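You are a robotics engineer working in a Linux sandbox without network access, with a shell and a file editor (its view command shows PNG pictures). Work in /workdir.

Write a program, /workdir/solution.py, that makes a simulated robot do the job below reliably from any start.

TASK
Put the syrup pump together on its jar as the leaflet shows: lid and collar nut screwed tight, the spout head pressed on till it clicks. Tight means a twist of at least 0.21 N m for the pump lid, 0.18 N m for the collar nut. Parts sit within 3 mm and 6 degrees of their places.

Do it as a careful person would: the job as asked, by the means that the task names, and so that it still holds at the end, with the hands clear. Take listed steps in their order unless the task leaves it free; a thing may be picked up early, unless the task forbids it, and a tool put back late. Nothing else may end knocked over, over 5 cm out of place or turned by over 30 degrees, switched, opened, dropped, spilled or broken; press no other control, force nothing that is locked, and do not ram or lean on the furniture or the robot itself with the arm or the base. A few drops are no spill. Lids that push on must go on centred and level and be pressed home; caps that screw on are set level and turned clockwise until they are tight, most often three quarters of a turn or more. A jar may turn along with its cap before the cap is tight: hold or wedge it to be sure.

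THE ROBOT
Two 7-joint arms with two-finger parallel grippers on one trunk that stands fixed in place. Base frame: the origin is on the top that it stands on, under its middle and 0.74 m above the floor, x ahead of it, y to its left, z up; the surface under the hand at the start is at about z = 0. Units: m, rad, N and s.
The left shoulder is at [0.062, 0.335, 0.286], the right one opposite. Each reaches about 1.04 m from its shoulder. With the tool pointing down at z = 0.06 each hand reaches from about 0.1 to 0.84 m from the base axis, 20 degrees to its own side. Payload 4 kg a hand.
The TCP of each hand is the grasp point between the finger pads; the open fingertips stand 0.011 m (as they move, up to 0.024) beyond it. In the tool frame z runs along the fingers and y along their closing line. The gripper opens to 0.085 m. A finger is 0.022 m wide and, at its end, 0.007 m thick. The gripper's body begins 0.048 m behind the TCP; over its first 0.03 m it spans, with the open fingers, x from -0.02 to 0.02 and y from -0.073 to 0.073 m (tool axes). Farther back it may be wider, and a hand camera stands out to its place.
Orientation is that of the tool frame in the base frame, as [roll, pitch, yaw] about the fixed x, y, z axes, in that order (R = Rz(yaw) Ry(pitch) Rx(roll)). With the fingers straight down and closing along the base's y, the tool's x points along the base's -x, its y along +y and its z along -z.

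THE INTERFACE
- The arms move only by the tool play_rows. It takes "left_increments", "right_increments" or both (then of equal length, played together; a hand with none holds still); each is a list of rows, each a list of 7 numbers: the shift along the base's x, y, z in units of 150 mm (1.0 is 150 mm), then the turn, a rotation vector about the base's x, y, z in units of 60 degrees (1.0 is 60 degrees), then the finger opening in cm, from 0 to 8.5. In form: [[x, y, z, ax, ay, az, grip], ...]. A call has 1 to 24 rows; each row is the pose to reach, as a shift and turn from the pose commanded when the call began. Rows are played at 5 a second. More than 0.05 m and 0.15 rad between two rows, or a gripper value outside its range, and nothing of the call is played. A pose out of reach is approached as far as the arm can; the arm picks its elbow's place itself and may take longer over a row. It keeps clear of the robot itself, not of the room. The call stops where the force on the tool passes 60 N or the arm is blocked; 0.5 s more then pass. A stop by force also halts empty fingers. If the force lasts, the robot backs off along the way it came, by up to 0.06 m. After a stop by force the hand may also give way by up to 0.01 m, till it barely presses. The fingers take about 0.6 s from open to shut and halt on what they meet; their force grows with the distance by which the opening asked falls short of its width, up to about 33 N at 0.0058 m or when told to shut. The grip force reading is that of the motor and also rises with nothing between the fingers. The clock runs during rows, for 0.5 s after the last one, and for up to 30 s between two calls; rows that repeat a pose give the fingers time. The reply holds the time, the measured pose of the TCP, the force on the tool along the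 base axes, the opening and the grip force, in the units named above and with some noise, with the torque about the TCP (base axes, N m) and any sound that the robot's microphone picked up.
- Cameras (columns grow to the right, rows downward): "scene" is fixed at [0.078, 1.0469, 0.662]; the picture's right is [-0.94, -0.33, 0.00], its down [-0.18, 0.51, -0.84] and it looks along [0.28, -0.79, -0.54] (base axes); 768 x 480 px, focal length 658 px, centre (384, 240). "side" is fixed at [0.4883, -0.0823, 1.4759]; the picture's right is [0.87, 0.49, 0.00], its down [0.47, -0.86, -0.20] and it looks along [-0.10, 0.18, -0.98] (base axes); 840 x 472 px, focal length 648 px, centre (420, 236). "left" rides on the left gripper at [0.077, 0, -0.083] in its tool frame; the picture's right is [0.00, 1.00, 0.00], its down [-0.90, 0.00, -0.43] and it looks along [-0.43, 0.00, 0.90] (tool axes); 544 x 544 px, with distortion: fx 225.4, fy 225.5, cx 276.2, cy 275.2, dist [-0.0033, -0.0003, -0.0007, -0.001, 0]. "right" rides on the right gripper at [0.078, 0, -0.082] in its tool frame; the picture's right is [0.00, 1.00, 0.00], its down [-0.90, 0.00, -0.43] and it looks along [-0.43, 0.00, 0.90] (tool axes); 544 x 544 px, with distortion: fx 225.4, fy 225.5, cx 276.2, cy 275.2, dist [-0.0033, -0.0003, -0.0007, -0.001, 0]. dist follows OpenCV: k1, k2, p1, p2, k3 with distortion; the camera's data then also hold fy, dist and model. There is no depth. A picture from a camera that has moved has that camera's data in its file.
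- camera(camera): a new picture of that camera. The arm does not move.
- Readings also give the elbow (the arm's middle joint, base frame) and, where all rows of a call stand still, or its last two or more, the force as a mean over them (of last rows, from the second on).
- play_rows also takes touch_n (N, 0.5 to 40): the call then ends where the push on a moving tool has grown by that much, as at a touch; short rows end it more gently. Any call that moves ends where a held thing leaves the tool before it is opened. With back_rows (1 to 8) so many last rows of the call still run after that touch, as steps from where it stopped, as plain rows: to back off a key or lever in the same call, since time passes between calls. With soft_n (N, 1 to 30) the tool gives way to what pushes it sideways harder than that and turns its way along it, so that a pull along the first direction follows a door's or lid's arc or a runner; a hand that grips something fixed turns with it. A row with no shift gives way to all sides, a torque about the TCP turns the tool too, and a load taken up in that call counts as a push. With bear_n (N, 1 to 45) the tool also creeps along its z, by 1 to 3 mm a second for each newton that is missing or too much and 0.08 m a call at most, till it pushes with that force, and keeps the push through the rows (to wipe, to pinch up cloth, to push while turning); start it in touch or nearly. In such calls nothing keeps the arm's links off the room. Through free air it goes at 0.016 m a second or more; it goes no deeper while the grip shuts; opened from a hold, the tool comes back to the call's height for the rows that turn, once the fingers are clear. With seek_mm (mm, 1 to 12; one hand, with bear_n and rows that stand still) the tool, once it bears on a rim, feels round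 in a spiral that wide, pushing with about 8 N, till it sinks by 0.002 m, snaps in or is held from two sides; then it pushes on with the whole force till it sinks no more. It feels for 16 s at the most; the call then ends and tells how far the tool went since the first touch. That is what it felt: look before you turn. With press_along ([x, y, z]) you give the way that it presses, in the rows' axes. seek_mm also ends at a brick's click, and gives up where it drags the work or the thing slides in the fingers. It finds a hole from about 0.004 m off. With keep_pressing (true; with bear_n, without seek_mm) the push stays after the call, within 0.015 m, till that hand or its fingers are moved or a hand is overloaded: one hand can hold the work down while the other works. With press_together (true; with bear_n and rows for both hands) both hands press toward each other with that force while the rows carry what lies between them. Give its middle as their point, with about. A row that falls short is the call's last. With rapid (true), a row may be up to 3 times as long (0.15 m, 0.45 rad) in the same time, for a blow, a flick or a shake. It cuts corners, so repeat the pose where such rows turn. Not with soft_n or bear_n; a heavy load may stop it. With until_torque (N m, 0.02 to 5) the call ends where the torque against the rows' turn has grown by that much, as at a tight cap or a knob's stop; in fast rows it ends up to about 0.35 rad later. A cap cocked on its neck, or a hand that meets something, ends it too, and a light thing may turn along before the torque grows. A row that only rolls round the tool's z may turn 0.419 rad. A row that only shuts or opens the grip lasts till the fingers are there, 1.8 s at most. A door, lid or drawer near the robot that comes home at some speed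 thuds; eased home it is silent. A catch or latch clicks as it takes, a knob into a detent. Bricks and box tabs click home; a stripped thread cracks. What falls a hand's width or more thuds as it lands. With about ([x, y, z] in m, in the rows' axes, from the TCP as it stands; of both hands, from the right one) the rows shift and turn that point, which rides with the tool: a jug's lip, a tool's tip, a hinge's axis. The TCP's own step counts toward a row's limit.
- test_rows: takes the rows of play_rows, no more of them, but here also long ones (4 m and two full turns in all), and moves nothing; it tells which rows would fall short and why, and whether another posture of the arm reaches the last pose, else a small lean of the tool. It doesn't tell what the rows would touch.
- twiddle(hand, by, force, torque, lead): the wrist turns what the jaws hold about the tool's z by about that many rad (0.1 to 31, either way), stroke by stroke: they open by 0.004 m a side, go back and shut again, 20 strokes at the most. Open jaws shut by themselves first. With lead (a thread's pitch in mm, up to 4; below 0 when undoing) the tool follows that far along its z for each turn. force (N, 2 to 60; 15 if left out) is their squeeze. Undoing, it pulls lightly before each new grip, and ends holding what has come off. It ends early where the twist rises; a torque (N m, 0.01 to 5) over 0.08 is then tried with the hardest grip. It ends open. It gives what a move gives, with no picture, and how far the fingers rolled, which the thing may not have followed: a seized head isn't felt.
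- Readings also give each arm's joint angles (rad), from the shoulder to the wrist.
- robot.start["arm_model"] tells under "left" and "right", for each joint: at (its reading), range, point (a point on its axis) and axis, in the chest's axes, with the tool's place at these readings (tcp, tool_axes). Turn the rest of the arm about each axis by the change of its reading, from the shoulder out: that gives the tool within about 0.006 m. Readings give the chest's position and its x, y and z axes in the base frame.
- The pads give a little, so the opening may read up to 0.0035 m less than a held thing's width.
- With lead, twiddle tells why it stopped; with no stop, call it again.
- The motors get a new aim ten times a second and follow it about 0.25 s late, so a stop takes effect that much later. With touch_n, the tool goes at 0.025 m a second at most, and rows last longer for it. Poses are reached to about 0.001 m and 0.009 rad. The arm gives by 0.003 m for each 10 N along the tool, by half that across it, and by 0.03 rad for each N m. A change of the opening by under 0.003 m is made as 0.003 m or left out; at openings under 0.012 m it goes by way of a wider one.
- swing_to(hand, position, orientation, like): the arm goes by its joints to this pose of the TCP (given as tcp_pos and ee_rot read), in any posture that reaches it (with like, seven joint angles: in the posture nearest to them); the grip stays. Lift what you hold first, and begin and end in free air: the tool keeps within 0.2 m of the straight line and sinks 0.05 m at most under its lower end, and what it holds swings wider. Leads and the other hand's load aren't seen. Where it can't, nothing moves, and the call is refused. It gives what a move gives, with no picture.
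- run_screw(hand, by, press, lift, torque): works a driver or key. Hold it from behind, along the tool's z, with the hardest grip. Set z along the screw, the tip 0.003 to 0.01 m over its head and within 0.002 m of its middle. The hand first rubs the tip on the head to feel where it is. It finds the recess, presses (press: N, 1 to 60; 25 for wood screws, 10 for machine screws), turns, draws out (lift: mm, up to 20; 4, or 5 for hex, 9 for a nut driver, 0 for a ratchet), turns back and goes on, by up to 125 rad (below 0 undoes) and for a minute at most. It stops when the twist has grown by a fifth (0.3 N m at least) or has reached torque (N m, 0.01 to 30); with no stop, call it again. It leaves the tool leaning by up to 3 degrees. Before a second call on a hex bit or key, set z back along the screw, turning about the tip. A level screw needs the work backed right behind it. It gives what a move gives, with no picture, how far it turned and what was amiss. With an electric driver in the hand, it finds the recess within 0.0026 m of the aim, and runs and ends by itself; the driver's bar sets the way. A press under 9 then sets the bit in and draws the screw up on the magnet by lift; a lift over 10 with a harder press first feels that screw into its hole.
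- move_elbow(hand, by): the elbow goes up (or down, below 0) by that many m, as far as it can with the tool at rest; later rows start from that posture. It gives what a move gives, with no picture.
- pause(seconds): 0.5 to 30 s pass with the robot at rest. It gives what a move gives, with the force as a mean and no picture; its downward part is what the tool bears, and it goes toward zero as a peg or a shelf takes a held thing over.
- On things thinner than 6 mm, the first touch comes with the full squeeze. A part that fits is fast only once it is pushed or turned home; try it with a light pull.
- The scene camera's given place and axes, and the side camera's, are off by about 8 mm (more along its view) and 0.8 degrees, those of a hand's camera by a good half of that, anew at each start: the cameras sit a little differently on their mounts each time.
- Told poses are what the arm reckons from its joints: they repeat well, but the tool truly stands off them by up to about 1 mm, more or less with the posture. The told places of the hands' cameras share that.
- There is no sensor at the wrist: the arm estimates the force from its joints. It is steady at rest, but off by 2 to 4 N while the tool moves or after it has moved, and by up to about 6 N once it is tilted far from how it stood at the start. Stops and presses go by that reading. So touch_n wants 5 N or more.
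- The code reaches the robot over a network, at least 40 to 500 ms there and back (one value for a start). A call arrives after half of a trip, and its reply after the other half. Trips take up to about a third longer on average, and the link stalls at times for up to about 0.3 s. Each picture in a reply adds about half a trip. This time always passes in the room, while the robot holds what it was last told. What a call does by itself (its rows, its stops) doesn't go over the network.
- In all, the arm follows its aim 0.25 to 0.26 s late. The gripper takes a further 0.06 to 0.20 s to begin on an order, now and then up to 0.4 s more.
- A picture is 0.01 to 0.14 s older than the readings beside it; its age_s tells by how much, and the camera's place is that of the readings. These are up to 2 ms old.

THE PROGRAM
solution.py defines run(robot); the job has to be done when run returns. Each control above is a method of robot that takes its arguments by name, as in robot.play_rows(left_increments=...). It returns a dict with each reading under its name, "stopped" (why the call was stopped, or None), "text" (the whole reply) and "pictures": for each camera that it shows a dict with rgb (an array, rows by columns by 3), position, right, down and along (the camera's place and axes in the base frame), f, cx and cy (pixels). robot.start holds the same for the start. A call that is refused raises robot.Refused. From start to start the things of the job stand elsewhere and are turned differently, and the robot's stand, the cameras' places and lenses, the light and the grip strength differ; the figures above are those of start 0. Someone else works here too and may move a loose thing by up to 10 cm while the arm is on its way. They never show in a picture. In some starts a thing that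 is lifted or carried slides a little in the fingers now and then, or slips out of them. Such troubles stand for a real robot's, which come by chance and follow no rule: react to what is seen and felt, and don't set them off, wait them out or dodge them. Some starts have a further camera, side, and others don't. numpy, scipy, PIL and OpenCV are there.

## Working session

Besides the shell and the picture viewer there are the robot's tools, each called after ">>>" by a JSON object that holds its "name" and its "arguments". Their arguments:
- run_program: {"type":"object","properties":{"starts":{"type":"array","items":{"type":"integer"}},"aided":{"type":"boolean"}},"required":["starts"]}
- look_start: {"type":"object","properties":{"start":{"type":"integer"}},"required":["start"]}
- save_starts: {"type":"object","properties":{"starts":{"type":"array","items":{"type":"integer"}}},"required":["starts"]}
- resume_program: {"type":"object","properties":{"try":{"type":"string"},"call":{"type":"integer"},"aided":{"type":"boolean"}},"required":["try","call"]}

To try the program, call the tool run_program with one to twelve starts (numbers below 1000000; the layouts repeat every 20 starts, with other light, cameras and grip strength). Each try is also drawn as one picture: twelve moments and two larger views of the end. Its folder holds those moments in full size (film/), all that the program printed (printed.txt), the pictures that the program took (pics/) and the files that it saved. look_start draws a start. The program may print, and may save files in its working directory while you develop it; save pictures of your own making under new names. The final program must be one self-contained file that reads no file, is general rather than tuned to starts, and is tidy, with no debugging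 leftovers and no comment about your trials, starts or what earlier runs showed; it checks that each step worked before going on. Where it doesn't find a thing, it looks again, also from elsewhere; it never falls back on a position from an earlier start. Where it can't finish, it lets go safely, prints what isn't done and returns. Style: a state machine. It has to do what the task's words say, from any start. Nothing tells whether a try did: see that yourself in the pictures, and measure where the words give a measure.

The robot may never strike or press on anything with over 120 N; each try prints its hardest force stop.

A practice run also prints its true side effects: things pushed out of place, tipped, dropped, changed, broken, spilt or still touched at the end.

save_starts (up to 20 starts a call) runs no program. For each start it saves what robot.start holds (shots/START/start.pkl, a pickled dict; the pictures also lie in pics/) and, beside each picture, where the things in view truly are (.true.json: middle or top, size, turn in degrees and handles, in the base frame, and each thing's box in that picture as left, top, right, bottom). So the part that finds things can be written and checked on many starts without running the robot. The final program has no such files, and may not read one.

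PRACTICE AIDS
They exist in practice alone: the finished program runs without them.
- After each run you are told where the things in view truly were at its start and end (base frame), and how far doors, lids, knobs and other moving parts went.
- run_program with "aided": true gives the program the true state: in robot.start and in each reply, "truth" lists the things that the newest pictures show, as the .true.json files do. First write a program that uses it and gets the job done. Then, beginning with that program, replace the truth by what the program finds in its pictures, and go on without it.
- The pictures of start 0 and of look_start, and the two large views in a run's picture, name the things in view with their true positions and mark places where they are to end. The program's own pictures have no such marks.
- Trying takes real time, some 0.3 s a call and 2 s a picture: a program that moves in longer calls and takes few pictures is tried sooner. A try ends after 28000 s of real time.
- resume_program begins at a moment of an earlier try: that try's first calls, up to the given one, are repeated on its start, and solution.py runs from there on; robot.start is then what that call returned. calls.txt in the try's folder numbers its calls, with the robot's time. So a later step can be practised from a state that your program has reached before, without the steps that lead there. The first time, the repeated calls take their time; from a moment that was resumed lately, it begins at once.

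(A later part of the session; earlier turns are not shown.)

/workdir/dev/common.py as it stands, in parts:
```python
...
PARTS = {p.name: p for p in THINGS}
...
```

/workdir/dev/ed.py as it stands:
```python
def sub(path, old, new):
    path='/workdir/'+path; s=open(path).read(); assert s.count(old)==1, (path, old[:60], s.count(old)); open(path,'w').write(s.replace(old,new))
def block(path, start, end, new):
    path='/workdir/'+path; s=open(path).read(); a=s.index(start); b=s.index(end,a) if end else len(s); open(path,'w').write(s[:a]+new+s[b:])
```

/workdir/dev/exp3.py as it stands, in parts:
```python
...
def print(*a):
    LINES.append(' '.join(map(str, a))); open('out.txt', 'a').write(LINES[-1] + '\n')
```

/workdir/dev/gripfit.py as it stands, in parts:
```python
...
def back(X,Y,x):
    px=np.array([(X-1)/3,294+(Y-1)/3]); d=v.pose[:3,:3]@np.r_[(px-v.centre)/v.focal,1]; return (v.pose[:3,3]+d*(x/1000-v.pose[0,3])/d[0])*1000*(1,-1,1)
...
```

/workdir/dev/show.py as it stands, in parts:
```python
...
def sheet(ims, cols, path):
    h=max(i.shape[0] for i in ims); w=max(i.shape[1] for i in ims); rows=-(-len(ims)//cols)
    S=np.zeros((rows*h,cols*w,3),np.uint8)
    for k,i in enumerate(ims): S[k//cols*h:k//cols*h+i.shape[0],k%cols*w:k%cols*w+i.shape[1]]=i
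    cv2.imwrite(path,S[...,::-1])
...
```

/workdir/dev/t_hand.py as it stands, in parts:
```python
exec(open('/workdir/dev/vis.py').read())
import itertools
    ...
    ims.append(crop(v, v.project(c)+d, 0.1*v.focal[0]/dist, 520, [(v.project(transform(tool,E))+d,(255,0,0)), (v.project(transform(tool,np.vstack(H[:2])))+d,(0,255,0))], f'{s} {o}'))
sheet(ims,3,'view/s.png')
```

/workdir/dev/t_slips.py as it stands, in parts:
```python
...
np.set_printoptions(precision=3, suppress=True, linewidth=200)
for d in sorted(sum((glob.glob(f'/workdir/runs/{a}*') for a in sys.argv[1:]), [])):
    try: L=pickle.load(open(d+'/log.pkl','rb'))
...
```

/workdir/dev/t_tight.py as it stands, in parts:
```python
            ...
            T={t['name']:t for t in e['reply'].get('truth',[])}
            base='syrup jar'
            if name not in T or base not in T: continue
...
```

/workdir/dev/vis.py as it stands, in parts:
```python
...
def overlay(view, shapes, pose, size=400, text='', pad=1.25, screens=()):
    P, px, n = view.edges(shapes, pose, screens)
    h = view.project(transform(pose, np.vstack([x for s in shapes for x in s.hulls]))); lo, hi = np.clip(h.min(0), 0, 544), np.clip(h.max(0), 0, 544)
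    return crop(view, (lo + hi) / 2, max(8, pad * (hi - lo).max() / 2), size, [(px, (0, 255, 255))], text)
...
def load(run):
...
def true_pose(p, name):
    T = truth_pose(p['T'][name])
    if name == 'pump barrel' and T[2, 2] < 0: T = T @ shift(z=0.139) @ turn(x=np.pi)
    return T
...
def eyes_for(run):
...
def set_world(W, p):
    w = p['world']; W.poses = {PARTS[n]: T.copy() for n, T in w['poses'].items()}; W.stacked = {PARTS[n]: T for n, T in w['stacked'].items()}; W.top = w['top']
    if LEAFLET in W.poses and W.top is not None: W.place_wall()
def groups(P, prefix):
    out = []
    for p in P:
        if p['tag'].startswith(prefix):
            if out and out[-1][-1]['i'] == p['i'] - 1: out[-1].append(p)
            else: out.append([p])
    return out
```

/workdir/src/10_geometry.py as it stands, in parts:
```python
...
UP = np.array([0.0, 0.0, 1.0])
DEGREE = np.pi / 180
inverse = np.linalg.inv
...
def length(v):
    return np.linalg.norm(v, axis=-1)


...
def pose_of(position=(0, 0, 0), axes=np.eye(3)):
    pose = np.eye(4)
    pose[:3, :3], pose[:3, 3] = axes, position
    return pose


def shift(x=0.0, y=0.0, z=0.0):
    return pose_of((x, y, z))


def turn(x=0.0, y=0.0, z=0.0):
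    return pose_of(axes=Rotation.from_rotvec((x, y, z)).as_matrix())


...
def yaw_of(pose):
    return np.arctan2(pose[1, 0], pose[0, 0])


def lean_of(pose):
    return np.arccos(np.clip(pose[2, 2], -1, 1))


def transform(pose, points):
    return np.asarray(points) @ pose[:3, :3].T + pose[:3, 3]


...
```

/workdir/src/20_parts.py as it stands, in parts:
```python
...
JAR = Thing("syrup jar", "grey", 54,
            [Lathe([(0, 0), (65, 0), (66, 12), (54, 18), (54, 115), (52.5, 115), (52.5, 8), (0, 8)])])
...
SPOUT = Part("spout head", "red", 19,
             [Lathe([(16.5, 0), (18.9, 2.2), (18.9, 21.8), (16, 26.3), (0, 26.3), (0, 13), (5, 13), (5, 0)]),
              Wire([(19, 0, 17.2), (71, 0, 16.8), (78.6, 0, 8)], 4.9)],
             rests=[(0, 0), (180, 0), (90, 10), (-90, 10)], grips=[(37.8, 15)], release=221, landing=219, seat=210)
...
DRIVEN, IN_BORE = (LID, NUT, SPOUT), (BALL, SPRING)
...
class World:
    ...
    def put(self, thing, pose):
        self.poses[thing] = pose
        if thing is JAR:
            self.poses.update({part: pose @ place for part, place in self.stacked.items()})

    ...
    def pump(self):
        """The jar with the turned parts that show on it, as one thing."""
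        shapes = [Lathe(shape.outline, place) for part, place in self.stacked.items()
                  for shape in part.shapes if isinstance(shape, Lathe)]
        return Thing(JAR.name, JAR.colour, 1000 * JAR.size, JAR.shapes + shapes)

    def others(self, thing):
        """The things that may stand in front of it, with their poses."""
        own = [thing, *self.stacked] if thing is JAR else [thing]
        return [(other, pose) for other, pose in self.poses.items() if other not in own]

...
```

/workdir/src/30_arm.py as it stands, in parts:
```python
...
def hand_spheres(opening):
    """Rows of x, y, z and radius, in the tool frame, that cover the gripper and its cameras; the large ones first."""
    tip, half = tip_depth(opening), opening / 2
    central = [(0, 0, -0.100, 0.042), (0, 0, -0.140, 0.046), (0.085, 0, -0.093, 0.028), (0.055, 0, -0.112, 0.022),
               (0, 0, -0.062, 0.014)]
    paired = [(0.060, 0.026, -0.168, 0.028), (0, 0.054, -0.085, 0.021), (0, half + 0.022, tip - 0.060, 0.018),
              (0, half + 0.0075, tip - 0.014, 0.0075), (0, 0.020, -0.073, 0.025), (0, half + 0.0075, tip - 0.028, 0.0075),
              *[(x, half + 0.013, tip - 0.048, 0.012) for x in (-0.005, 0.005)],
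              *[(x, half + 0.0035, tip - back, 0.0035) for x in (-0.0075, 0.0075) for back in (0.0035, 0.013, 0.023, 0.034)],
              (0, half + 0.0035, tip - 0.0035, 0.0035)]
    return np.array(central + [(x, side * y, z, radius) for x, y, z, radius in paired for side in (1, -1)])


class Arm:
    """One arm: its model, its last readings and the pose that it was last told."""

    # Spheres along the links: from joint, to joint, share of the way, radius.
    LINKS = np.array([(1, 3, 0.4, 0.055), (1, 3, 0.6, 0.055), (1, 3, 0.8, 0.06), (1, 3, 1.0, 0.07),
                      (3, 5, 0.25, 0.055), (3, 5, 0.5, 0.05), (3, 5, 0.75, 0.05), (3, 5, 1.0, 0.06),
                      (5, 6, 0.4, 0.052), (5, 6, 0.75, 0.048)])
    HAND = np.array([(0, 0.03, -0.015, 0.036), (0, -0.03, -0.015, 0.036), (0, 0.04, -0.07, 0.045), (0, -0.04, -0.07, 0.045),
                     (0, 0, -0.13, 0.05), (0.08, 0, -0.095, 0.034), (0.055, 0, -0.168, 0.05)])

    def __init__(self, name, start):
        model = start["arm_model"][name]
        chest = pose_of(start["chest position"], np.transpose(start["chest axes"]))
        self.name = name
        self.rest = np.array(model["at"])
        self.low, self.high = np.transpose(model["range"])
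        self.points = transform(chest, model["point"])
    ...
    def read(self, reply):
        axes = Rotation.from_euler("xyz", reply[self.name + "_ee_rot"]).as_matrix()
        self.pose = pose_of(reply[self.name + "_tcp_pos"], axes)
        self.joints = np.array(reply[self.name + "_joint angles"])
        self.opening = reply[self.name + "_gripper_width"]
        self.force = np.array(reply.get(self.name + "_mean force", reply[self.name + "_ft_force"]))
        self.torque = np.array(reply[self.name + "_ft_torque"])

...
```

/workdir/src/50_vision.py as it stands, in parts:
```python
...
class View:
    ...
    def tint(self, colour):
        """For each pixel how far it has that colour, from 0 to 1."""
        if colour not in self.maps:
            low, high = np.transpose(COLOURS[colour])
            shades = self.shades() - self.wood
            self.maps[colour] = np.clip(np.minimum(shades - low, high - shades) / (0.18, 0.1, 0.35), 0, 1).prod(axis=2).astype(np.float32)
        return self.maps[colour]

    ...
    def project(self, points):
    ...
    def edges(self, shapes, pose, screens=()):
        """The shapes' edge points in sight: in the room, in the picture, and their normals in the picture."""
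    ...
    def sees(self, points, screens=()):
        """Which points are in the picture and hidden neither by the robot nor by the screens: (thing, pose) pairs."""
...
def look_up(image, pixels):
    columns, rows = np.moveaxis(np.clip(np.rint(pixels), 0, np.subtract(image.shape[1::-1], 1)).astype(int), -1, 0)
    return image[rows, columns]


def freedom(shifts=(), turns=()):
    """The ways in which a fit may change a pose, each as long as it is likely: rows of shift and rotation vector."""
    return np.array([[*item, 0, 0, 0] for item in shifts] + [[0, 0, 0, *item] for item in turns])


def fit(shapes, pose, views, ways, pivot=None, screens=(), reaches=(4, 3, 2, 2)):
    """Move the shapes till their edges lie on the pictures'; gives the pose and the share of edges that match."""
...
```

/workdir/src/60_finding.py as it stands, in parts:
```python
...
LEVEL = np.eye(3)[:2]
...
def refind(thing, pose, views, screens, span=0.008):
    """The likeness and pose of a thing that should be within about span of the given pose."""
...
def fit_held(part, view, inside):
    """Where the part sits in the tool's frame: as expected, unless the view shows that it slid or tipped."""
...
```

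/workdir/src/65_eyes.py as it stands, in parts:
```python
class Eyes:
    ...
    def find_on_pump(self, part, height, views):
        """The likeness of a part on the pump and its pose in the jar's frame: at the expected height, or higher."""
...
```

```bash
cd /workdir && export OMP_NUM_THREADS=1 && cat dev/ed.py
python3 - <<'EOF'
exec(open('/workdir/dev/ed.py').read())
sub('src/30_arm.py', """    paired = [(0.060, 0.026, -0.168, 0.028), (0, 0.054, -0.085, 0.021), (0, half + 0.022, tip - 0.060, 0.018),
""", """    paired = [(0.060, 0.026, -0.168, 0.028), (-0.043, 0.009, -0.096, 0.021), (-0.043, 0.009, -0.115, 0.021),
              (0, 0.054, -0.085, 0.021), (0, half + 0.022, tip - 0.060, 0.018),
""")
sub('src/30_arm.py', "(0, 0, -0.13, 0.05), (0.08", "(-0.01, 0, -0.12, 0.056), (0.08")
sub('src/30_arm.py', "that cover the gripper and its cameras; the large ones first.", "that cover the gripper, its cameras and the box on its back.")
EOF
cat > dev/t_over.py <<'EOF'
exec(open('/workdir/dev/vis.py').read())
import collections
R = collections.defaultdict(list)
for run in sorted(os.path.basename(d) for a in sys.argv[1:] for d in glob.glob(f'/workdir/runs/{a}*')):
    P, eyes, look = eyes_for(run); W = eyes.world
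    for g in groups(P, 'align'):
        if len(g) != 2 or 'syrup jar' not in g[1]['T']: continue
        part = PARTS[g[0]['tag'].partition(' ')[2]]; ins = g[1]['world']['inside']; U = true_pose(g[1], 'syrup jar')
        views = []
        for p in g:
            v = look(p); v.block(v.free, [transform(v.tool @ ins, h) for h in part.hulls]); views.append(v)
        set_world(W, g[0]); before = W.poses[JAR]
        both = eyes.refind(JAR, views)[1]; over = eyes.refind(JAR, views[1:])[1]
        model = W.pump(); n = [len(v.edges(model.shapes, both, W.others(JAR))[0]) for v in views]
        m = fit(model.shapes, over, views[1:], freedom(0.0003 * np.eye(3)), None, W.others(JAR), (2,))[1]
        e = [1000*length((T-U)[:2,3]) for T in (before, both, over)] + [1000*length((over-both)[:2,3]), 1000*length((before-both)[:2,3])]
        R[part.name].append(e + n + [m, 100*length((views[0].tool-views[1].tool)[:2,3])])
for k, v in R.items():
    v = np.array(v); print(k, len(v), '\n  mean', v.mean(0), '\n  max ', v.max(0), '\n  min ', v.min(0))
EOF
time python3 dev/t_over.py 014_
```

```text
def sub(path, old, new):
    path='/workdir/'+path; s=open(path).read(); assert s.count(old)==1, (path, old[:60], s.count(old)); open(path,'w').write(s.replace(old,new))
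def block(path, start, end, new):
    path='/workdir/'+path; s=open(path).read(); a=s.index(start); b=s.index(end,a) if end else len(s); open(path,'w').write(s[:a]+new+s[b:])
pump lid 11 
  mean [  1.12   1.06   5.52   5.67   1.25 388.27  13.45   0.29  17.3 ] 
  max  [  2.25   2.19  12.49  12.36   3.4  429.   101.     0.46  18.14] 
  min  [  0.32   0.13   0.3    0.38   0.39 349.     0.     0.    11.13]
pump barrel 11 
  mean [  1.01   1.34   1.21   0.24   1.49 204.91 107.91   0.64  18.06] 
  max  [  1.61   2.48   2.42   1.18   3.56 307.   141.     0.72  18.35] 
  min  [ 0.32  0.52  0.48  0.07  0.49 77.   18.    0.41 17.65]
valve ball 11 
  mean [  1.58   0.95   0.92   0.25   1.35 478.91 312.55   0.58  16.08] 
  max  [  3.42   1.71   1.75   0.52   2.88 501.   475.     0.65  18.11] 
  min  [  0.82   0.15   0.35   0.05   0.23 443.   130.     0.45  10.91]
pump spring 10 
  mean [  0.92   1.02   1.     0.24   1.13 468.8  304.5    0.6   17.97] 
  max  [  2.09   1.86   1.8    0.62   1.86 483.   354.     0.65  18.1 ] 
  min  [  0.26   0.21   0.33   0.08   0.32 457.   132.     0.54  17.82]
pump plunger 11 
  mean [  0.95   1.05   1.01   0.17   1.45 428.18 278.09   0.64  17.41] 
  max  [  1.8    1.9    1.84   0.36   2.38 445.   315.     0.7   18.2 ] 
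  min  [  0.25   0.25   0.12   0.02   0.66 413.   242.     0.57  11.08]
guide bush 11 
  mean [  1.1    1.38   1.27   0.19   1.11 464.27 303.27   0.63  17.37] 
  max  [  1.82   2.13   2.08   0.4    1.99 481.   405.     0.7   18.23] 
  min  [  0.3    0.65   0.26   0.03   0.15 438.    54.     0.58  11.11]
collar nut 11 
  mean [  1.18   0.98   0.89   0.41   1.05 475.18 247.     0.61  17.95] 
  max  [  2.3    1.85   2.06   1.33   2.26 488.   381.     0.72  18.11] 
  min  [  0.39   0.29   0.17   0.09   0.09 462.    42.     0.52  17.76]
portion ring 11 
  mean [  1.01   0.94   0.86   0.24   1.47 428.   301.64   0.57  17.99] 
  max  [  3.14   1.59   1.43   0.58   2.72 446.   367.     0.6   18.22] 
  min  [  0.13   0.34   0.12   0.02   0.41 335.   224.     0.52  17.63]
spout head 10 
  mean [  1.2    1.27   1.33   0.38   1.37 437.8  330.5    0.54  17.24] 
  max  [  2.6    2.32   2.21   1.33   3.14 473.   430.     0.59  18.11] 
  min  [  0.45   0.37   0.71   0.11   0.19 342.   162.     0.5   11.04]
real	0m59.790s
user	0m58.123s
sys	0m1.252s
```

```bash
cd /workdir && grep -n "spout head" runs/014_start73/out.txt | grep "^[0-9]*:#" | head -12; awk '/^#[0-9]+ t=[0-9]+ grip spout head/{f=1} f' runs/014_start73/out.txt | head -48 | cut -c1-200; cat runs/01[34]_*/out.txt | grep "      held" | awk '{print}' | python3 -c "
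import sys,re,numpy as np,collections
R=collections.defaultdict(list)
for l in sys.stdin:
    m=re.match(r'\s+held (.*) change \[(.*)\] (.*)deg err \[(.*)\] (.*)deg',l)
    if m: R[m[1]].append([*map(float,m[2].split()),float(m[3]),*map(float,m[4].split()),float(m[5])])
np.set_printoptions(precision=1,suppress=True,linewidth=200)
for k,v in R.items():
    v=np.array(v); print(k,len(v),'err sd',v[:,4:].std(0),'mean',v[:,4:].mean(0)); 
    for r in v:
        if abs(r[:3]).max()>2 or abs(r[4:7]).max()>2.3 or r[7]>3.5: print('    ',r)
"
```

```text
242:#350 t=622 choose spout head
244:#350 t=622 read_label spout head
251:#360 t=638 choose spout head
253:#360 t=638 approach spout head
255:#364 t=648 choose spout head
257:#364 t=648 approach spout head
260:#370 t=653 grip spout head
262:#373 t=658 lift spout head
263:#374 t=659 align spout head
268:#380 t=667 align spout head
273:#386 t=674 align spout head
278:#393 t=682 insert spout head
#370 t=653 grip spout head
       #373 t=658.2 p=[0.679, 0.171, 0.0269] yaw=2.0 q7=-2.061 F=[-1.0, 0.5, 0.5] T=[0.28, -0.22, 0.16] w=0.038 g=46.7
#373 t=658 lift spout head
#374 t=659 align spout head
      held spout head change [ 1.  -0.4 -3. ] 0.5deg err [-0.4 -0.4  3.4] 1.3deg
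      refind syrup jar 0.77 err [ 3.  -1.6  0.8] 0.0deg
      held spout head change [ 0.1 -0.1 -0.1] 0.7deg err [ 0.3 -0.2  3.5] 2.0deg
      refind syrup jar 0.86 err [ 1.1 -0.3  1. ] 0.0deg
#380 t=667 align spout head
      held spout head change [ 0.  0. -0.] 0.6deg err [-0.4 -0.1  3.1] 1.0deg
      refind syrup jar 0.80 err [ 2.8 -1.5  1.1] 0.0deg
      held spout head change [ 0. -0. -0.] 0.6deg err [-0.7  0.1  3. ] 2.2deg
      refind syrup jar 0.86 err [ 0.4 -0.2  1.3] 0.0deg
#386 t=674 align spout head
      held spout head change [-0.  0.  0.] 0.6deg err [ 0. -0.  3.] 1.1deg
      refind syrup jar 0.75 err [ 2.8 -1.2  1.4] 0.0deg
      held spout head change [ 0.   0.  -0.2] 3.1deg err [-0.6 -0.3  4.3] 4.4deg
      refind syrup jar 0.88 err [ 2.5 -0.4  1.7] 0.0deg
#393 t=682 insert spout head
      lower #394 t=683.8 p=[0.5346, 0.0233, 0.2467] yaw=0.578 q7=-1.107 F=[-2.7, 1.1, 5.8] T=[0.04, 0.04, -0.15] w=0.038 g=46.1 foot 223.3 err [-0.2  0.6  3.3] 2.4deg
      lower #395 t=684.7 p=[0.5346, 0.0233, 0.2467] yaw=0.578 q7=-1.107 F=[-2.6, 1.0, 5.7] T=[0.04, 0.03, -0.15] w=0.038 g=46.1 foot 223.3 err [-0.2  0.6  3.3] 2.4deg
insert: the spout head stands 4 mm high
#396 t=686 align spout head
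   #397 play_rows: heard: thud | stopped in row 6 (left hand): the held thing left the tool; the commanded pose is now the measured one
align: a move ended early: stopped in row 6 (left hand): the held thing left the tool; the commanded pose is now the measured one
#397 t=688 recover spout head
   #398 play_rows: stopped in row 1 (left hand): the held thing left the tool; the commanded pose is now the measured one
#400 t=692 survey spout head
      on pump spout head -0.26 off [-0.  -0.   0.3] lean 0.2 yaw 0.7 err [-446.5 -107.7  220.6] 179.9deg
      top [-14. -48. 111.  40.] walls [(array([-0., -1., -0.]), np.float64(0.4650000000000228))]
       syrup jar [535.3  26.6   2. ] err [3.3 1.6 1.5] 0.0deg
       leaflet [ 756.2 -330.2   -0.3] no truth
       pump lid [535.3  26.6 107. ] err [3.3 1.6 1.5] 0.0deg
       drain rack [ 201.7 -148.7    0.8] err [0.7 0.3 0.8] 0.2deg
       collar nut [535.3  26.6 138.3] err [3.3 1.6 1.8] 0.0deg
       pump barrel [535.3  26.6  20. ] err [3.3 1.6 1.5] 0.0deg
       spout head [985.1 140.3  26.3] err [3.3 6.  0.3] 7.9deg
       guide bush [535.3  26.6 151. ] err [2.3 2.6 1.5] 0.0deg
       portion ring [535.3  26.6 176. ] err [2.3 2.6 2. ] 0.0deg
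       pump plunger [535.3  26.6 133. ] err [2.3 2.6 2. ] 0.0deg
       pump spring [535.3  26.6  88. ] err [2.3 2.6 1.5] 0.0deg
       valve ball [535.3  26.6  86. ] no truth
#428 t=746 choose spout head
      plan left spout head cost 1.85 tilt 0 w 0.0378 final True cpu 0.0
#428 t=746 read_label spout head
      refind syrup jar 0.78 err [ 0.8 -1.9  1.6] 0.0deg
      label 169 true 169
#431 t=755 choose spout head
pump lid 46 err sd [0.8 0.6 0.4 0.2] mean [ 0.2  0.  -0.3  0.3]
     [-1.9 -0.   6.3  0.4  0.6 -0.4 -0.   0.4]
     [-1.   0.1  4.4  0.2  0.9  0.3  0.5  0.2]
pump barrel 55 err sd [0.9 0.7 1.3 0.6] mean [-0.4  0.4  0.1  0.7]
     [ 0.   0.1  0.3  0.2  0.2 -0.1 -2.8  1.5]
     [-1.1 -0.   0.   0.2 -0.8  1.1  3.1  0.9]
     [-0.1 -0.   0.1  0.1  0.   1.4  2.7  0.8]
     [ 0.   0.   0.   0.2 -0.1  0.6  3.3  0.9]
     [-0.   0.   0.   0.1 -0.5  0.7  2.8  0.1]
     [-3.1 -0.1 -3.1  4.7 -0.5  0.7 -1.4  3.4]
     [-0.3  0.   0.4  0.1 -0.1 -0.2 -2.4  0.3]
pump plunger 46 err sd [1.  0.9 1.7 0.6] mean [-0.5  0.   0.7  0.5]
     [ 0.1 -0.  -2.2  0.3 -0.5 -0.5  1.8  0.2]
     [ 2.1  0.  -2.   0.8 -0.6 -1.5 -3.6  0.9]
     [ 0.4  0.  -1.2  1.  -0.2 -1.  -3.1  2. ]
     [ 0.6 -0.  -3.1  0.1 -1.7  0.4  3.4  0.2]
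     [ 0.1  0.  -0.1  0.  -1.5  0.1  2.8  0.2]
     [-0.6 -0.  -4.7  0.9 -0.9  0.1  4.7  1.1]
     [ 0.4  0.  -0.1  0.2 -1.3  1.1  5.2  1.2]
     [-0.5 -0.2  3.2  0.6 -2.5  1.4 -0.4  1.5]
     [-3.1  0.1 -0.1  2.4 -0.5 -0.1 -0.6  2.3]
     [-0.5 -0.1 -2.5  0.2  1.6  1.6  1.1  0.1]
     [ 0.   0.  -0.   0.   2.4  1.3  1.8  0.2]
     [-0.2 -0.  -4.3  0.8  0.4 -1.5  3.3  1. ]
     [ 0.8  0.  -0.6  0.5 -0.6 -1.1  4.3  1. ]
     [ 2.4 -0.1  0.8  1.9 -0.9 -0.2  0.6  1.9]
     [-0.1  0.  -2.5  0.3  0.9  0.6  1.3  0.3]
guide bush 46 err sd [0.9 0.9 1.  0.8] mean [-0.3 -0.  -0.1  0.5]
     [ 2.1 -0.1  1.   0.2  0.3 -1.6  0.1  1.3]
     [ 0.8  0.1 -1.5  1.9  0.4 -1.5  0.8  4.8]
     [-3.2  0.   2.5  0.3  0.1  1.  -3.8  0.3]
     [-0.2  0.1  0.2  0.  -0.6  1.5 -4.   0.2]
collar nut 44 err sd [0.6 0.9 0.4 1.2] mean [-0.  -0.1  0.2  0.5]
     [-1.9  0.   0.2  5.9 -0.4  0.2 -0.6  6.4]
     [ 0.5  0.  -4.3  2.8 -0.5 -0.1  1.1  5.6]
portion ring 44 err sd [ 0.8  1.   0.7 37. ] mean [-0.2 -0.2  0.   8.8]
     [ 0.1  0.  -0.   0.   0.7 -2.4 -1.3  1.1]
     [ -0.2   0.    0.1   0.1   0.5   1.   -0.3 179.1]
     [ -1.5  -0.1  -0.1   3.4   0.1  -0.6  -1.5 177.5]
spout head 34 err sd [0.7 1.  1.2 2.1] mean [-0.  -0.3  1.4  1.6]
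     [ 1.  -0.4 -3.   0.5 -0.4 -0.4  3.4  1.3]
     [ 0.1 -0.1 -0.1  0.7  0.3 -0.2  3.5  2. ]
     [ 0.   0.  -0.   0.6 -0.4 -0.1  3.1  1. ]
     [ 0.  -0.  -0.   0.6 -0.7  0.1  3.   2.2]
     [-0.   0.   0.   0.6  0.  -0.   3.   1.1]
     [ 0.   0.  -0.2  3.1 -0.6 -0.3  4.3  4.4]
     [ 0.2 -0.1  0.3  6.2  0.3  1.5  3.5  4.5]
     [ 0.2 -0.1 -1.5  4.5 -1.2 -0.   1.3  8.7]
     [-0.   0.  -1.4  3.7 -1.7 -0.2  1.6  7.2]
     [ 0.  -0.   0.2  3.1 -0.3 -0.8  2.4  5.7]
```

```bash
cd /workdir && export OMP_NUM_THREADS=1 && cat > dev/t_held.py <<'EOF'
exec(open('/workdir/dev/vis.py').read())
D=[]
for run in sorted(os.path.basename(d) for a in sys.argv[1:] for d in glob.glob(f'/workdir/runs/{a}*')):
    P, eyes, look = eyes_for(run)
    for g in groups(P, 'align'):
        part = PARTS[g[0]['tag'].partition(' ')[2]]
        if part in IN_BORE or len(g) < 2 or part.name not in g[1]['T']: continue
        ins = g[0]['world']['inside']; p = g[1]; view = look(p); U = true_pose(p, part.name)
        if U[2,2] < 0: U = U @ shift(z=part.height) @ turn(x=np.pi)
        x, y, z = view.tool[:3, :3].T
        expected, pivot = view.tool @ ins, transform(view.tool, (0, 0, 0.012))
        def attempt(drop, tip, looseness):
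            ways = freedom([0.0007 * x, 0.0003 * y, 0.0007 * z, 0.003 * looseness * UP], [0.003 * x, 0.04 * looseness * y, 0.003 * z, 0.03 * expected[:3, 2]])
            guess = pose_of(pivot - UP * drop) @ turn(*tip * y) @ pose_of(-pivot) @ expected
            pose, match = fit(part.shapes, guess, [view], ways, pivot, (), (5, 4, 3, 2, 2))
            return (drop, tip, looseness), match, pose
        A = [attempt(0,0,0.15)] + [attempt(drop, tip, 1) for drop in (0, 0.003, 0.006, 0.009, 0.013, -0.003) for tip in (0, 0.12, -0.12)]
        D.append(dict(run=run, n=p['n'], part=part.name, expected=expected, U=U, A=A, pivot=pivot, tool=view.tool, npts=len(view.edges(part.shapes, expected)[0])))
pickle.dump(D, open('/workdir/dev/held.pkl','wb'))
EOF
time python3 dev/t_held.py 013_ 014_
cat > dev/t_held2.py <<'EOF'
exec(open('/workdir/dev/vis.py').read())
D = pickle.load(open('/workdir/dev/held.pkl','rb'))
def err(T, d):
    part = PARTS[d['part']]; a = np.arccos(np.clip(T[:3,2]@d['U'][:3,2],-1,1))/DEGREE
    return np.r_[1000*(T-d['U'])[:3,3], a]
def old(d): return max(d['A'], key=lambda a: a[1]-0.025*np.count_nonzero([a[0][0],a[0][1],a[0][2]==1]))
def new(d, up, tipc, base):
    def sc(a):
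        c = transform(inverse(d['expected']), d['pivot']); rise = (transform(a[2], c)-d['pivot'])[2]
        tilt = np.arccos(np.clip(a[2][:3,2]@d['expected'][:3,2],-1,1))
        return a[1] - base*(a[0][2]==1) - up*1000*max(0,rise) - 0.005*1000*max(0,-rise) - tipc*tilt/DEGREE
    return max(d['A'], key=sc)
for name, f in [('none', lambda d:(0,0,d['expected'])), ('tight', lambda d:d['A'][0]), ('old', old)] + [(f'new {a}', lambda d,a=a:new(d,*a)) for a in ((0.02,0.01,0.03),(0.04,0.015,0.04),(0.06,0.02,0.05))]:
    E = np.array([err(f(d)[2], d) for d in D]); print(name, 'rms', np.sqrt((E**2).mean(0)), 'n bad', (abs(E[:,2])>2.3).sum(), (length(E[:,:2])>2.5).sum(), (E[:,3]>3).sum())
    if name in ('none','new (0.04, 0.015, 0.04)'):
        for d,e in zip(D,E):
            if abs(e[2])>2.3 or length(e[:2])>2.5 or e[3]>3: print('     ', d['run'], d['n'], d['part'], e, d['npts'], 'match tight %.2f best %.2f'%(d['A'][0][1], max(a[1] for a in d['A'])))
EOF
python3 dev/t_held2.py
```

```text
none rms [1.2  1.61 1.24 1.21] n bad 7 21 8
      013_start63 270 pump plunger [-0.63 -2.49 -6.88  0.18] 68 match tight 0.19 best 0.27
      013_start63 428 portion ring [ 0.74 -2.4  -0.32  0.82] 78 match tight 0.55 best 0.58
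      013_start65 222 collar nut [-2.34 -0.38  0.32  3.89] 145 match tight 0.56 best 0.65
      013_start66 228 pump plunger [-2.57  2.21  0.61  1.76] 80 match tight 0.29 best 0.37
      013_start66 458 spout head [-1.72  2.79 -0.7   0.07] 185 match tight 0.52 best 0.54
      013_start67 180 pump plunger [-2.    1.19  2.41  0.44] 103 match tight 0.56 best 0.61
      013_start67 226 collar nut [-1.22  2.32  0.32  0.04] 213 match tight 0.51 best 0.52
      013_start67 305 portion ring [-2.22  1.81  0.59  1.69] 75 match tight 0.67 best 0.68
      013_start68 263 collar nut [-1.49 -2.91 -0.03  0.25] 143 match tight 0.54 best 0.55
      013_start69 177 pump plunger [-1.1  -4.68 -0.24  3.25] 111 match tight 0.40 best 0.57
      013_start70 126 pump barrel [-0.48 -0.65 -2.57  1.12] 194 match tight 0.53 best 0.55
      013_start70 201 pump plunger [-1.64 -2.64  0.76  0.3 ] 106 match tight 0.54 best 0.58
      013_start70 224 guide bush [ 0.03 -3.59 -0.44  2.96] 111 match tight 0.38 best 0.42
      013_start71 120 pump barrel [-1.    2.58  3.95  1.07] 263 match tight 0.48 best 0.50
      013_start71 205 pump plunger [ 2.88  1.56 -0.67  0.35] 110 match tight 0.53 best 0.57
      014_start73 105 pump barrel [-4.77 12.2   0.28  5.62] 167 match tight 0.27 best 0.47
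      014_start73 186 pump plunger [-2.67  2.73  0.73  2.09] 104 match tight 0.38 best 0.58
      014_start74 78 pump lid [-0.25 -0.8   5.78  0.29] 393 match tight 0.49 best 0.53
      014_start76 192 pump barrel [-1.72  2.85  1.49  0.89] 225 match tight 0.43 best 0.45
      014_start76 267 pump plunger [-2.87 -0.57 -0.05  0.09] 113 match tight 0.58 best 0.58
      014_start76 354 collar nut [-0.79 -1.23 -3.33  4.28] 225 match tight 0.27 best 0.52
      014_start76 437 portion ring [-1.87 -3.09 -0.58  2.16] 81 match tight 0.62 best 0.66
      014_start76 469 spout head [ 1.86 -2.16  1.04  0.08] 142 match tight 0.59 best 0.59
      014_start78 203 guide bush [1.8  0.71 1.11 3.1 ] 116 match tight 0.47 best 0.48
      014_start78 227 collar nut [0.67 2.62 0.12 0.35] 232 match tight 0.52 best 0.54
      014_start78 393 spout head [-0.91  0.93  1.56  7.02] 135 match tight 0.30 best 0.56
      014_start83 350 spout head [-0.88 -0.28 -1.26  3.18] 200 match tight 0.47 best 0.64
      014_start91 85 pump lid [0.68 0.25 5.48 0.23] 382 match tight 0.57 best 0.60
      014_start91 148 pump barrel [-2.92  2.11 -0.19  0.98] 276 match tight 0.49 best 0.49
      014_start91 247 guide bush [-2.46  0.67 -2.08  0.29] 100 match tight 0.46 best 0.48
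      014_start91 384 spout head [-0.88 -1.79  2.2   3.9 ] 193 match tight 0.36 best 0.57
tight rms [1.06 1.46 1.02 1.2 ] n bad 4 10 9
old rms [1.   1.04 1.22 1.31] n bad 9 8 7
new (0.02, 0.01, 0.03) rms [0.99 0.99 1.21 1.18] n bad 9 7 6
new (0.04, 0.015, 0.04) rms [0.97 0.98 1.17 1.07] n bad 7 6 7
      013_start63 270 pump plunger [-0.63 -2.13 -6.97  0.26] 68 match tight 0.19 best 0.27
      013_start64 125 pump barrel [-2.5   0.68 -0.31  0.68] 166 match tight 0.49 best 0.50
      013_start65 222 collar nut [-1.8  -0.56  0.41  3.89] 145 match tight 0.56 best 0.65
      013_start66 228 pump plunger [-2.81  2.41  0.57  1.81] 80 match tight 0.29 best 0.37
      013_start67 305 portion ring [-2.2   1.86  0.03  1.63] 75 match tight 0.67 best 0.68
      013_start69 177 pump plunger [-1.11 -0.53 -2.36  1.8 ] 111 match tight 0.40 best 0.57
      013_start70 126 pump barrel [-0.86 -1.31 -2.81  1.41] 194 match tight 0.53 best 0.55
      013_start70 224 guide bush [ 0.54 -1.58 -1.    3.1 ] 111 match tight 0.38 best 0.42
      013_start71 120 pump barrel [-0.8   1.92  2.86  0.87] 263 match tight 0.48 best 0.50
      013_start72 252 pump plunger [-0.16  1.34 -5.91  3.17] 98 match tight 0.30 best 0.55
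      014_start73 380 spout head [-0.13 -0.55  3.03  0.37] 188 match tight 0.54 best 0.59
      014_start76 192 pump barrel [-0.83  2.81  1.61  0.9 ] 225 match tight 0.43 best 0.45
      014_start76 354 collar nut [ 0.48 -1.18  1.04  5.55] 225 match tight 0.27 best 0.52
      014_start76 437 portion ring [-1.38 -2.51 -1.19  2.05] 81 match tight 0.62 best 0.66
      014_start78 203 guide bush [1.63 0.97 1.19 3.07] 116 match tight 0.47 best 0.48
      014_start83 350 spout head [-1.64 -1.11  0.34  3.11] 200 match tight 0.47 best 0.64
      014_start91 148 pump barrel [-2.72  1.54  0.3   0.81] 276 match tight 0.49 best 0.49
      014_start91 384 spout head [-1.29 -0.1   2.33  5.99] 193 match tight 0.36 best 0.57
new (0.06, 0.02, 0.05) rms [0.97 0.99 1.16 1.03] n bad 7 6 7
real	0m44.771s
user	0m40.270s
sys	0m2.678s
```

```bash
cd /workdir && grep -h -B4 -A3 -i "spiral\|felt round\|first touch" runs/01[234]_*/out.txt | cut -c1-330 | head -60; grep -h "stands .* high" runs/01[34]_*/out.txt | sort | uniq -c
```

```text
   #112 play_rows: stopped in row 21 (right hand): the force on the tool changed by as much as was asked; the commanded pose now lies on the row's line, as far along as the tool got
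      lower #112 t=184.8 p=[0.4194, 0.1207, 0.1822] yaw=2.108 q7=-0.799 F=[-2.2, 1.0, 2.0] T=[-0.42, -0.34, 0.03] w=0.0276 g=43.4 foot 82.9 err [ 0.2 -0.6 -0.6] 0.9deg
   #113 play_rows: stopped in row 3 (right hand): the force on the tool changed by as much as was asked; the commanded pose now lies on the row's line, as far along as the tool got
      lower #113 t=186.0 p=[0.4193, 0.1209, 0.1825] yaw=2.11 q7=-0.798 F=[-1.8, 0.2, 1.0] T=[-0.34, -0.16, -0.04] w=0.0276 g=43.0 foot 83.2 err [ 0.1 -0.3 -0.3] 1.1deg
   #114 play_rows: the right tool went since the first touch: [0.0, -0.0008, -0.0176] | stopped in row 3 (right hand): it sank and bears again, or is held from two sides; the commanded pose is now the measured one
      lower #115 t=189.9 p=[0.4196, 0.1199, 0.1646] yaw=2.112 q7=-0.764 F=[-1.9, 0.9, 4.8] T=[-0.39, -0.28, 0.09] w=0.0276 g=42.8 foot 65.5 err [ 0.1 -0.  -1. ] 0.9deg
#115 t=190 release pump barrel
#118 t=193 check pump barrel
--
   #161 play_rows: stopped in row 4 (left hand): the force on the tool changed by as much as was asked; the commanded pose now lies on the row's line, as far along as the tool got
      lower #161 t=250.7 p=[0.4736, 0.1398, 0.2058] yaw=0.787 q7=-0.871 F=[-0.2, 0.3, -1.8] T=[-0.05, -0.08, 0.1] w=0.0208 g=38.0 foot 156.6 err [-0.5 -1.2 -0.9] 0.2deg
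   #162 play_rows: stopped in row 3 (left hand): the force on the tool changed by as much as was asked; the commanded pose now lies on the row's line, as far along as the tool got
      lower #162 t=251.8 p=[0.4735, 0.1397, 0.2058] yaw=0.787 q7=-0.873 F=[-1.2, 0.7, -2.0] T=[-0.15, -0.22, 0.11] w=0.0208 g=38.2 foot 156.6 err [-0.6 -1.4 -0.9] 0.3deg
   #163 play_rows: the left tool went since the first touch: [-0.0032, -0.0002, -0.0244] | stopped in row 3 (left hand): it sank and bears again, or is held from two sides; the commanded pose is now the measured one
      lower #164 t=258.4 p=[0.4702, 0.1392, 0.1815] yaw=0.787 q7=-0.857 F=[-2.1, 0.8, 1.6] T=[-0.12, -0.31, 0.04] w=0.0208 g=38.0 foot 132.3 err [-0.9 -0.8 -0.2] 0.2deg
#164 t=258 release pump spring
#167 t=262 check pump spring
      1 insert: the pump barrel stands 57 mm high
      1 insert: the pump barrel stands 67 mm high
      1 insert: the pump spring stands 71 mm high
      1 insert: the spout head stands 4 mm high
```

```bash
cd /workdir && export OMP_NUM_THREADS=1 && cat > dev/t_yaw.py <<'EOF'
exec(open('/workdir/dev/vis.py').read())
ims=[]
for run in sorted(os.path.basename(d) for a in sys.argv[1:] for d in glob.glob(f'/workdir/runs/{a}*')):
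    P, eyes, look = eyes_for(run); W = eyes.world
    for g in groups(P, 'check spout'):
        for p in g:
            if 'spout head' not in p['T']: continue
            set_world(W, p); v = look(p); W.put(JAR, eyes.refind(JAR, [v])[1]); jar = W.poses[JAR]
            U = inverse(jar) @ true_pose(p, 'spout head'); h = p['world']['stacked']['spout head'][2,3]
            n = len(v.edges(SPOUT.shapes[1:], jar @ shift(z=h), [(SPOUT, jar @ shift(z=h))][:0])[0])
            t0=time.process_time(); s, place = eyes.find_on_pump(SPOUT, h, [v])
            cam = np.arctan2(*transform(inverse(jar), v.eye)[1::-1])/DEGREE
            print(run, p['n'], 'cam at %4.0f nozzle pts %3d  true yaw %5.1f lean %4.1f z %.1f | fit yaw %5.1f lean %4.1f z %.1f score %.2f  cpu %.1f' % (cam, n, yaw_of(U)/DEGREE, lean_of(U)/DEGREE, 1000*U[2,3], yaw_of(place)/DEGREE, lean_of(place)/DEGREE, 1000*place[2,3], s, time.process_time()-t0))
            if abs(yaw_of(U))>0.1: ims.append(overlay(v, SPOUT.shapes, jar @ place, 300, f'{run[4:]} {p["n"]}'))
sheet(ims[:15],5,'view/s.png')
EOF
python3 dev/t_yaw.py 014_
```

```text
014_start74 417 cam at -124 nozzle pts  18  true yaw  11.0 lean  1.0 z 210.1 | fit yaw  -5.2 lean  1.4 z 211.6 score 1.05  cpu 0.2
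014_start74 420 cam at  121 nozzle pts  25  true yaw  11.0 lean  1.0 z 210.0 | fit yaw   3.0 lean  1.1 z 211.3 score 1.07  cpu 0.2
014_start74 423 cam at -120 nozzle pts  19  true yaw  10.9 lean  1.0 z 210.2 | fit yaw  -2.9 lean  1.0 z 212.1 score 1.02  cpu 0.2
014_start74 443 cam at  165 nozzle pts  57  true yaw  -0.8 lean  1.0 z 211.1 | fit yaw  -0.2 lean  0.3 z 211.4 score 1.23  cpu 0.2
014_start75 373 cam at -124 nozzle pts  16  true yaw  11.0 lean  1.0 z 210.0 | fit yaw   0.5 lean  0.7 z 211.6 score 1.06  cpu 0.2
014_start76 478 cam at -138 nozzle pts  26  true yaw  -1.0 lean  4.0 z 208.5 | fit yaw  -1.2 lean  3.9 z 211.0 score 1.32  cpu 0.2
014_start76 481 cam at  118 nozzle pts  27  true yaw  -1.0 lean  4.0 z 208.5 | fit yaw  -1.2 lean  3.4 z 211.4 score 1.12  cpu 0.2
014_start76 484 cam at -120 nozzle pts  28  true yaw  -1.0 lean  4.0 z 208.4 | fit yaw  -1.3 lean  3.6 z 210.4 score 1.26  cpu 0.2
014_start76 506 cam at  -44 nozzle pts  84  true yaw   0.0 lean  1.0 z 210.3 | fit yaw   0.1 lean  1.0 z 210.4 score 1.27  cpu 0.2
014_start77 390 cam at   43 nozzle pts  74  true yaw  -0.0 lean  2.0 z 209.9 | fit yaw   0.2 lean  1.0 z 210.8 score 1.29  cpu 0.2
014_start78 403 cam at  132 nozzle pts  26  true yaw   0.0 lean  1.0 z 210.5 | fit yaw  -0.3 lean  0.5 z 210.9 score 1.27  cpu 0.2
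014_start79 352 cam at   28 nozzle pts  84  true yaw  12.0 lean  2.0 z 211.0 | fit yaw  -0.5 lean  1.5 z 211.1 score 0.81  cpu 0.2
014_start81 398 cam at   46 nozzle pts  76  true yaw   0.0 lean  1.0 z 211.2 | fit yaw  -0.0 lean  1.2 z 211.8 score 1.24  cpu 0.2
014_start82 381 cam at   47 nozzle pts  68  true yaw  12.0 lean  2.0 z 211.0 | fit yaw   1.1 lean  1.5 z 211.1 score 0.74  cpu 0.2
014_start83 359 cam at   42 nozzle pts  74  true yaw  -0.0 lean  1.0 z 211.9 | fit yaw  -0.4 lean  1.9 z 210.0 score 1.28  cpu 0.2
014_start91 394 cam at -165 nozzle pts  53  true yaw  -0.0 lean  2.0 z 210.1 | fit yaw  -0.2 lean  2.0 z 211.6 score 1.32  cpu 0.2
```

View /workdir/view/s.png

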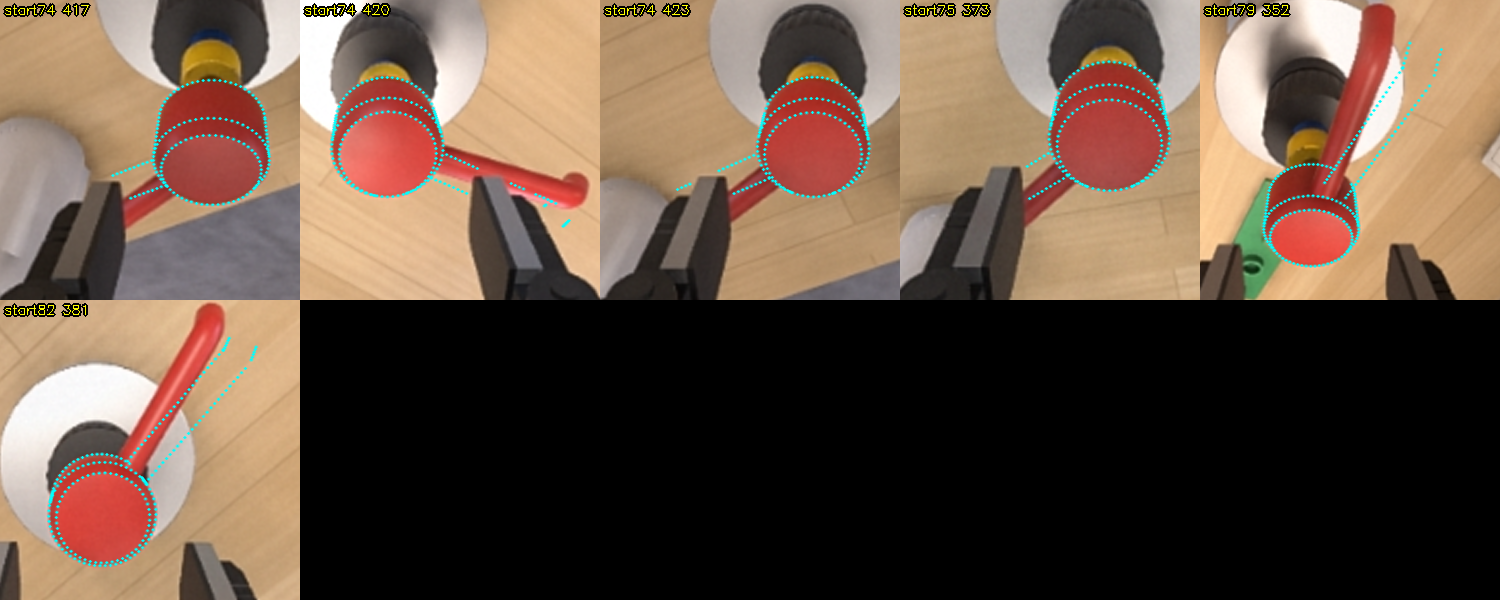

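```bash
cd /workdir && export OMP_NUM_THREADS=1 && python3 - <<'EOF'
exec(open('/workdir/dev/ed.py').read())
block('src/65_eyes.py', "    def find_on_pump", "    def discount", '''    def find_on_pump(self, part, height, views):
        """The likeness of a part on the pump and its pose in the jar's frame: at the expected height, or higher."""
        jar, screens = self.world.poses[JAR], self.world.others(part)

        def tints(pose):
            skin = transform(pose, part.skin)
            shown = [look_up(view.tint(part.colour), view.project(skin[view.sees(skin, screens)])) for view in views]
            return np.concatenate([[0], *shown])

        spins = [jar @ shift(z=height) @ turn(z=spin * DEGREE) for spin in range(0, 360 if part is SPOUT else 1, 3)]
        guess = max(spins, key=lambda pose: np.sum(tints(pose) - 0.5))
        ways = freedom([*0.0007 * LEVEL, 0.002 * UP], [*0.03 * LEVEL, 0.06 * UP])
        finds = []
        for rise in (0, 0.004, 0.008, 0.013, 0.02, 0.03, 0.045, 0.06):
            pose, match = fit(part.shapes, guess @ shift(z=rise), views, ways, None, screens, (4, 4, 3, 2, 2))
            vivid = 0.7 * (tints(pose).mean() - 0.45) if part.colour in ("blue", "yellow", "red") else 0
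            finds.append((1.6 * match + vivid - 0.15 * (rise > 0), inverse(jar) @ pose))
        return max(finds, key=score_of)

''')
block('src/60_finding.py', "def fit_held", "def bore_contrast", '''def fit_held(part, view, inside):
    """Where the part sits in the tool's frame: as expected, unless the view shows that it slid or tipped."""
    x, y, z = view.tool[:3, :3].T
    expected, pivot = view.tool @ inside, transform(view.tool, (0, 0, 0.012))

    def attempt(drop, tip, looseness):
        ways = freedom([0.0007 * x, 0.0003 * y, 0.0007 * z, 0.003 * looseness * UP],
                       [0.003 * x, 0.04 * looseness * y, 0.003 * z, 0.03 * expected[:3, 2]])
        guess = pose_of(pivot - UP * drop) @ turn(*tip * y) @ pose_of(-pivot) @ expected
        pose, match = fit(part.shapes, guess, [view], ways, pivot, (), (5, 4, 3, 2, 2))
        rise, tipped = (transform(pose @ inverse(expected), pivot) - pivot)[2], lean_of(inverse(expected) @ pose)
        return match - 0.04 * (looseness == 1) - max(50 * rise, -5 * rise) - 0.9 * tipped, pose

    slid = [attempt(drop, tip, 1) for drop in (0, 0.003, 0.006, 0.009, 0.013) for tip in (0, 0.12, -0.12)]
    return inverse(view.tool) @ max([attempt(0, 0, 0.15), *slid], key=score_of)[1]


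''')
EOF
python3 dev/t_yaw.py 014_ 013_; cat src/15_shapes.py | sed -n 1,148p | grep -n "skin\|class\|def " 
```

```text
013_start66 468 cam at   47 nozzle pts  82  true yaw  -0.0 lean  1.0 z 211.1 | fit yaw   0.3 lean  1.0 z 211.0 score 1.20  cpu 0.3
013_start70 441 cam at   -8 nozzle pts  70  true yaw   0.0 lean  1.0 z 210.6 | fit yaw  -0.1 lean  1.0 z 211.4 score 1.31  cpu 0.5
014_start74 417 cam at -124 nozzle pts  18  true yaw  11.0 lean  1.0 z 210.1 | fit yaw  11.5 lean  1.4 z 211.6 score 1.27  cpu 0.3
014_start74 420 cam at  121 nozzle pts  25  true yaw  11.0 lean  1.0 z 210.0 | fit yaw  11.4 lean  0.9 z 211.4 score 1.36  cpu 0.4
014_start74 423 cam at -120 nozzle pts  19  true yaw  10.9 lean  1.0 z 210.2 | fit yaw  11.3 lean  1.1 z 212.1 score 1.29  cpu 0.4
014_start74 443 cam at  165 nozzle pts  57  true yaw  -0.8 lean  1.0 z 211.1 | fit yaw  -0.2 lean  0.3 z 211.4 score 1.23  cpu 0.4
014_start75 373 cam at -124 nozzle pts  16  true yaw  11.0 lean  1.0 z 210.0 | fit yaw  11.5 lean  0.8 z 211.6 score 1.26  cpu 0.3
014_start76 478 cam at -138 nozzle pts  26  true yaw  -1.0 lean  4.0 z 208.5 | fit yaw  -1.1 lean  4.0 z 211.0 score 1.32  cpu 0.4
014_start76 481 cam at  118 nozzle pts  27  true yaw  -1.0 lean  4.0 z 208.5 | fit yaw  -1.2 lean  3.4 z 211.4 score 1.12  cpu 0.4
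014_start76 484 cam at -120 nozzle pts  28  true yaw  -1.0 lean  4.0 z 208.4 | fit yaw  -1.4 lean  3.5 z 210.4 score 1.26  cpu 0.4
014_start76 506 cam at  -44 nozzle pts  84  true yaw   0.0 lean  1.0 z 210.3 | fit yaw   0.0 lean  1.0 z 210.7 score 1.12  cpu 0.4
014_start77 390 cam at   43 nozzle pts  74  true yaw  -0.0 lean  2.0 z 209.9 | fit yaw   0.2 lean  1.0 z 210.8 score 1.29  cpu 0.4
014_start78 403 cam at  132 nozzle pts  26  true yaw   0.0 lean  1.0 z 210.5 | fit yaw  -0.4 lean  0.6 z 210.9 score 1.27  cpu 0.4
014_start79 352 cam at   28 nozzle pts  84  true yaw  12.0 lean  2.0 z 211.0 | fit yaw   8.9 lean  1.5 z 211.0 score 1.07  cpu 0.5
014_start81 398 cam at   46 nozzle pts  76  true yaw   0.0 lean  1.0 z 211.2 | fit yaw  -0.1 lean  1.1 z 211.8 score 1.24  cpu 0.4
014_start82 381 cam at   47 nozzle pts  68  true yaw  12.0 lean  2.0 z 211.0 | fit yaw  11.5 lean  1.5 z 211.3 score 1.32  cpu 0.4
014_start83 359 cam at   42 nozzle pts  74  true yaw  -0.0 lean  1.0 z 211.9 | fit yaw  -0.5 lean  1.8 z 210.0 score 1.29  cpu 0.4
014_start91 394 cam at -165 nozzle pts  53  true yaw  -0.0 lean  2.0 z 210.1 | fit yaw  -0.2 lean  1.9 z 211.6 score 1.32  cpu 0.4
5:# may show, and hides(points, eye) tells which points lie behind the shape. skin holds points on
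9:def circle(radius, height, count):
14:def line(start, end, spacing):
20:def joined(pieces):
27:class Lathe:
30:    def __init__(self, outline, pose=np.eye(4)):
39:        self.skin = transform(pose, heading(2.4 * np.arange(60)) * radius[:, None] + UP * height[:, None])
43:    def edges(self, eye, spacing):
54:    def hides(self, points, eye):
69:class Globe:
72:    def __init__(self, radius):
75:        self.skin = self.centre + 0.45 * self.radius * np.vstack([np.eye(3), -np.eye(3)])
79:    def edges(self, eye, spacing):
87:    def hides(self, points, eye):
92:class Wire:
95:    def __init__(self, course, radius):
98:        self.core, self.skin = self.sample(1.5 * self.radius)[0], self.sample(self.marks[-1] / 40)[0]
99:        self.hulls = [(self.skin[:, None] + self.radius * np.vstack([np.eye(3), -np.eye(3)])).reshape(-1, 3)]
102:    def sample(self, spacing):
107:    def edges(self, eye, spacing):
112:    def hides(self, points, eye):
119:class Lines:
122:    def __init__(self, ends):
124:        self.skin = self.ends.reshape(-1, 3)
125:        self.hulls, self.solids = [self.skin], []
127:    def edges(self, eye, spacing):
130:    def hides(self, points, eye):
134:class Panel(Lines):
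137:    def __init__(self, corners):
140:        self.skin = self.origin + (np.array(list(np.ndindex(9, 7))) + 0.5) / (9, 7) @ self.sides
145:    def hides(self, points, eye):
```

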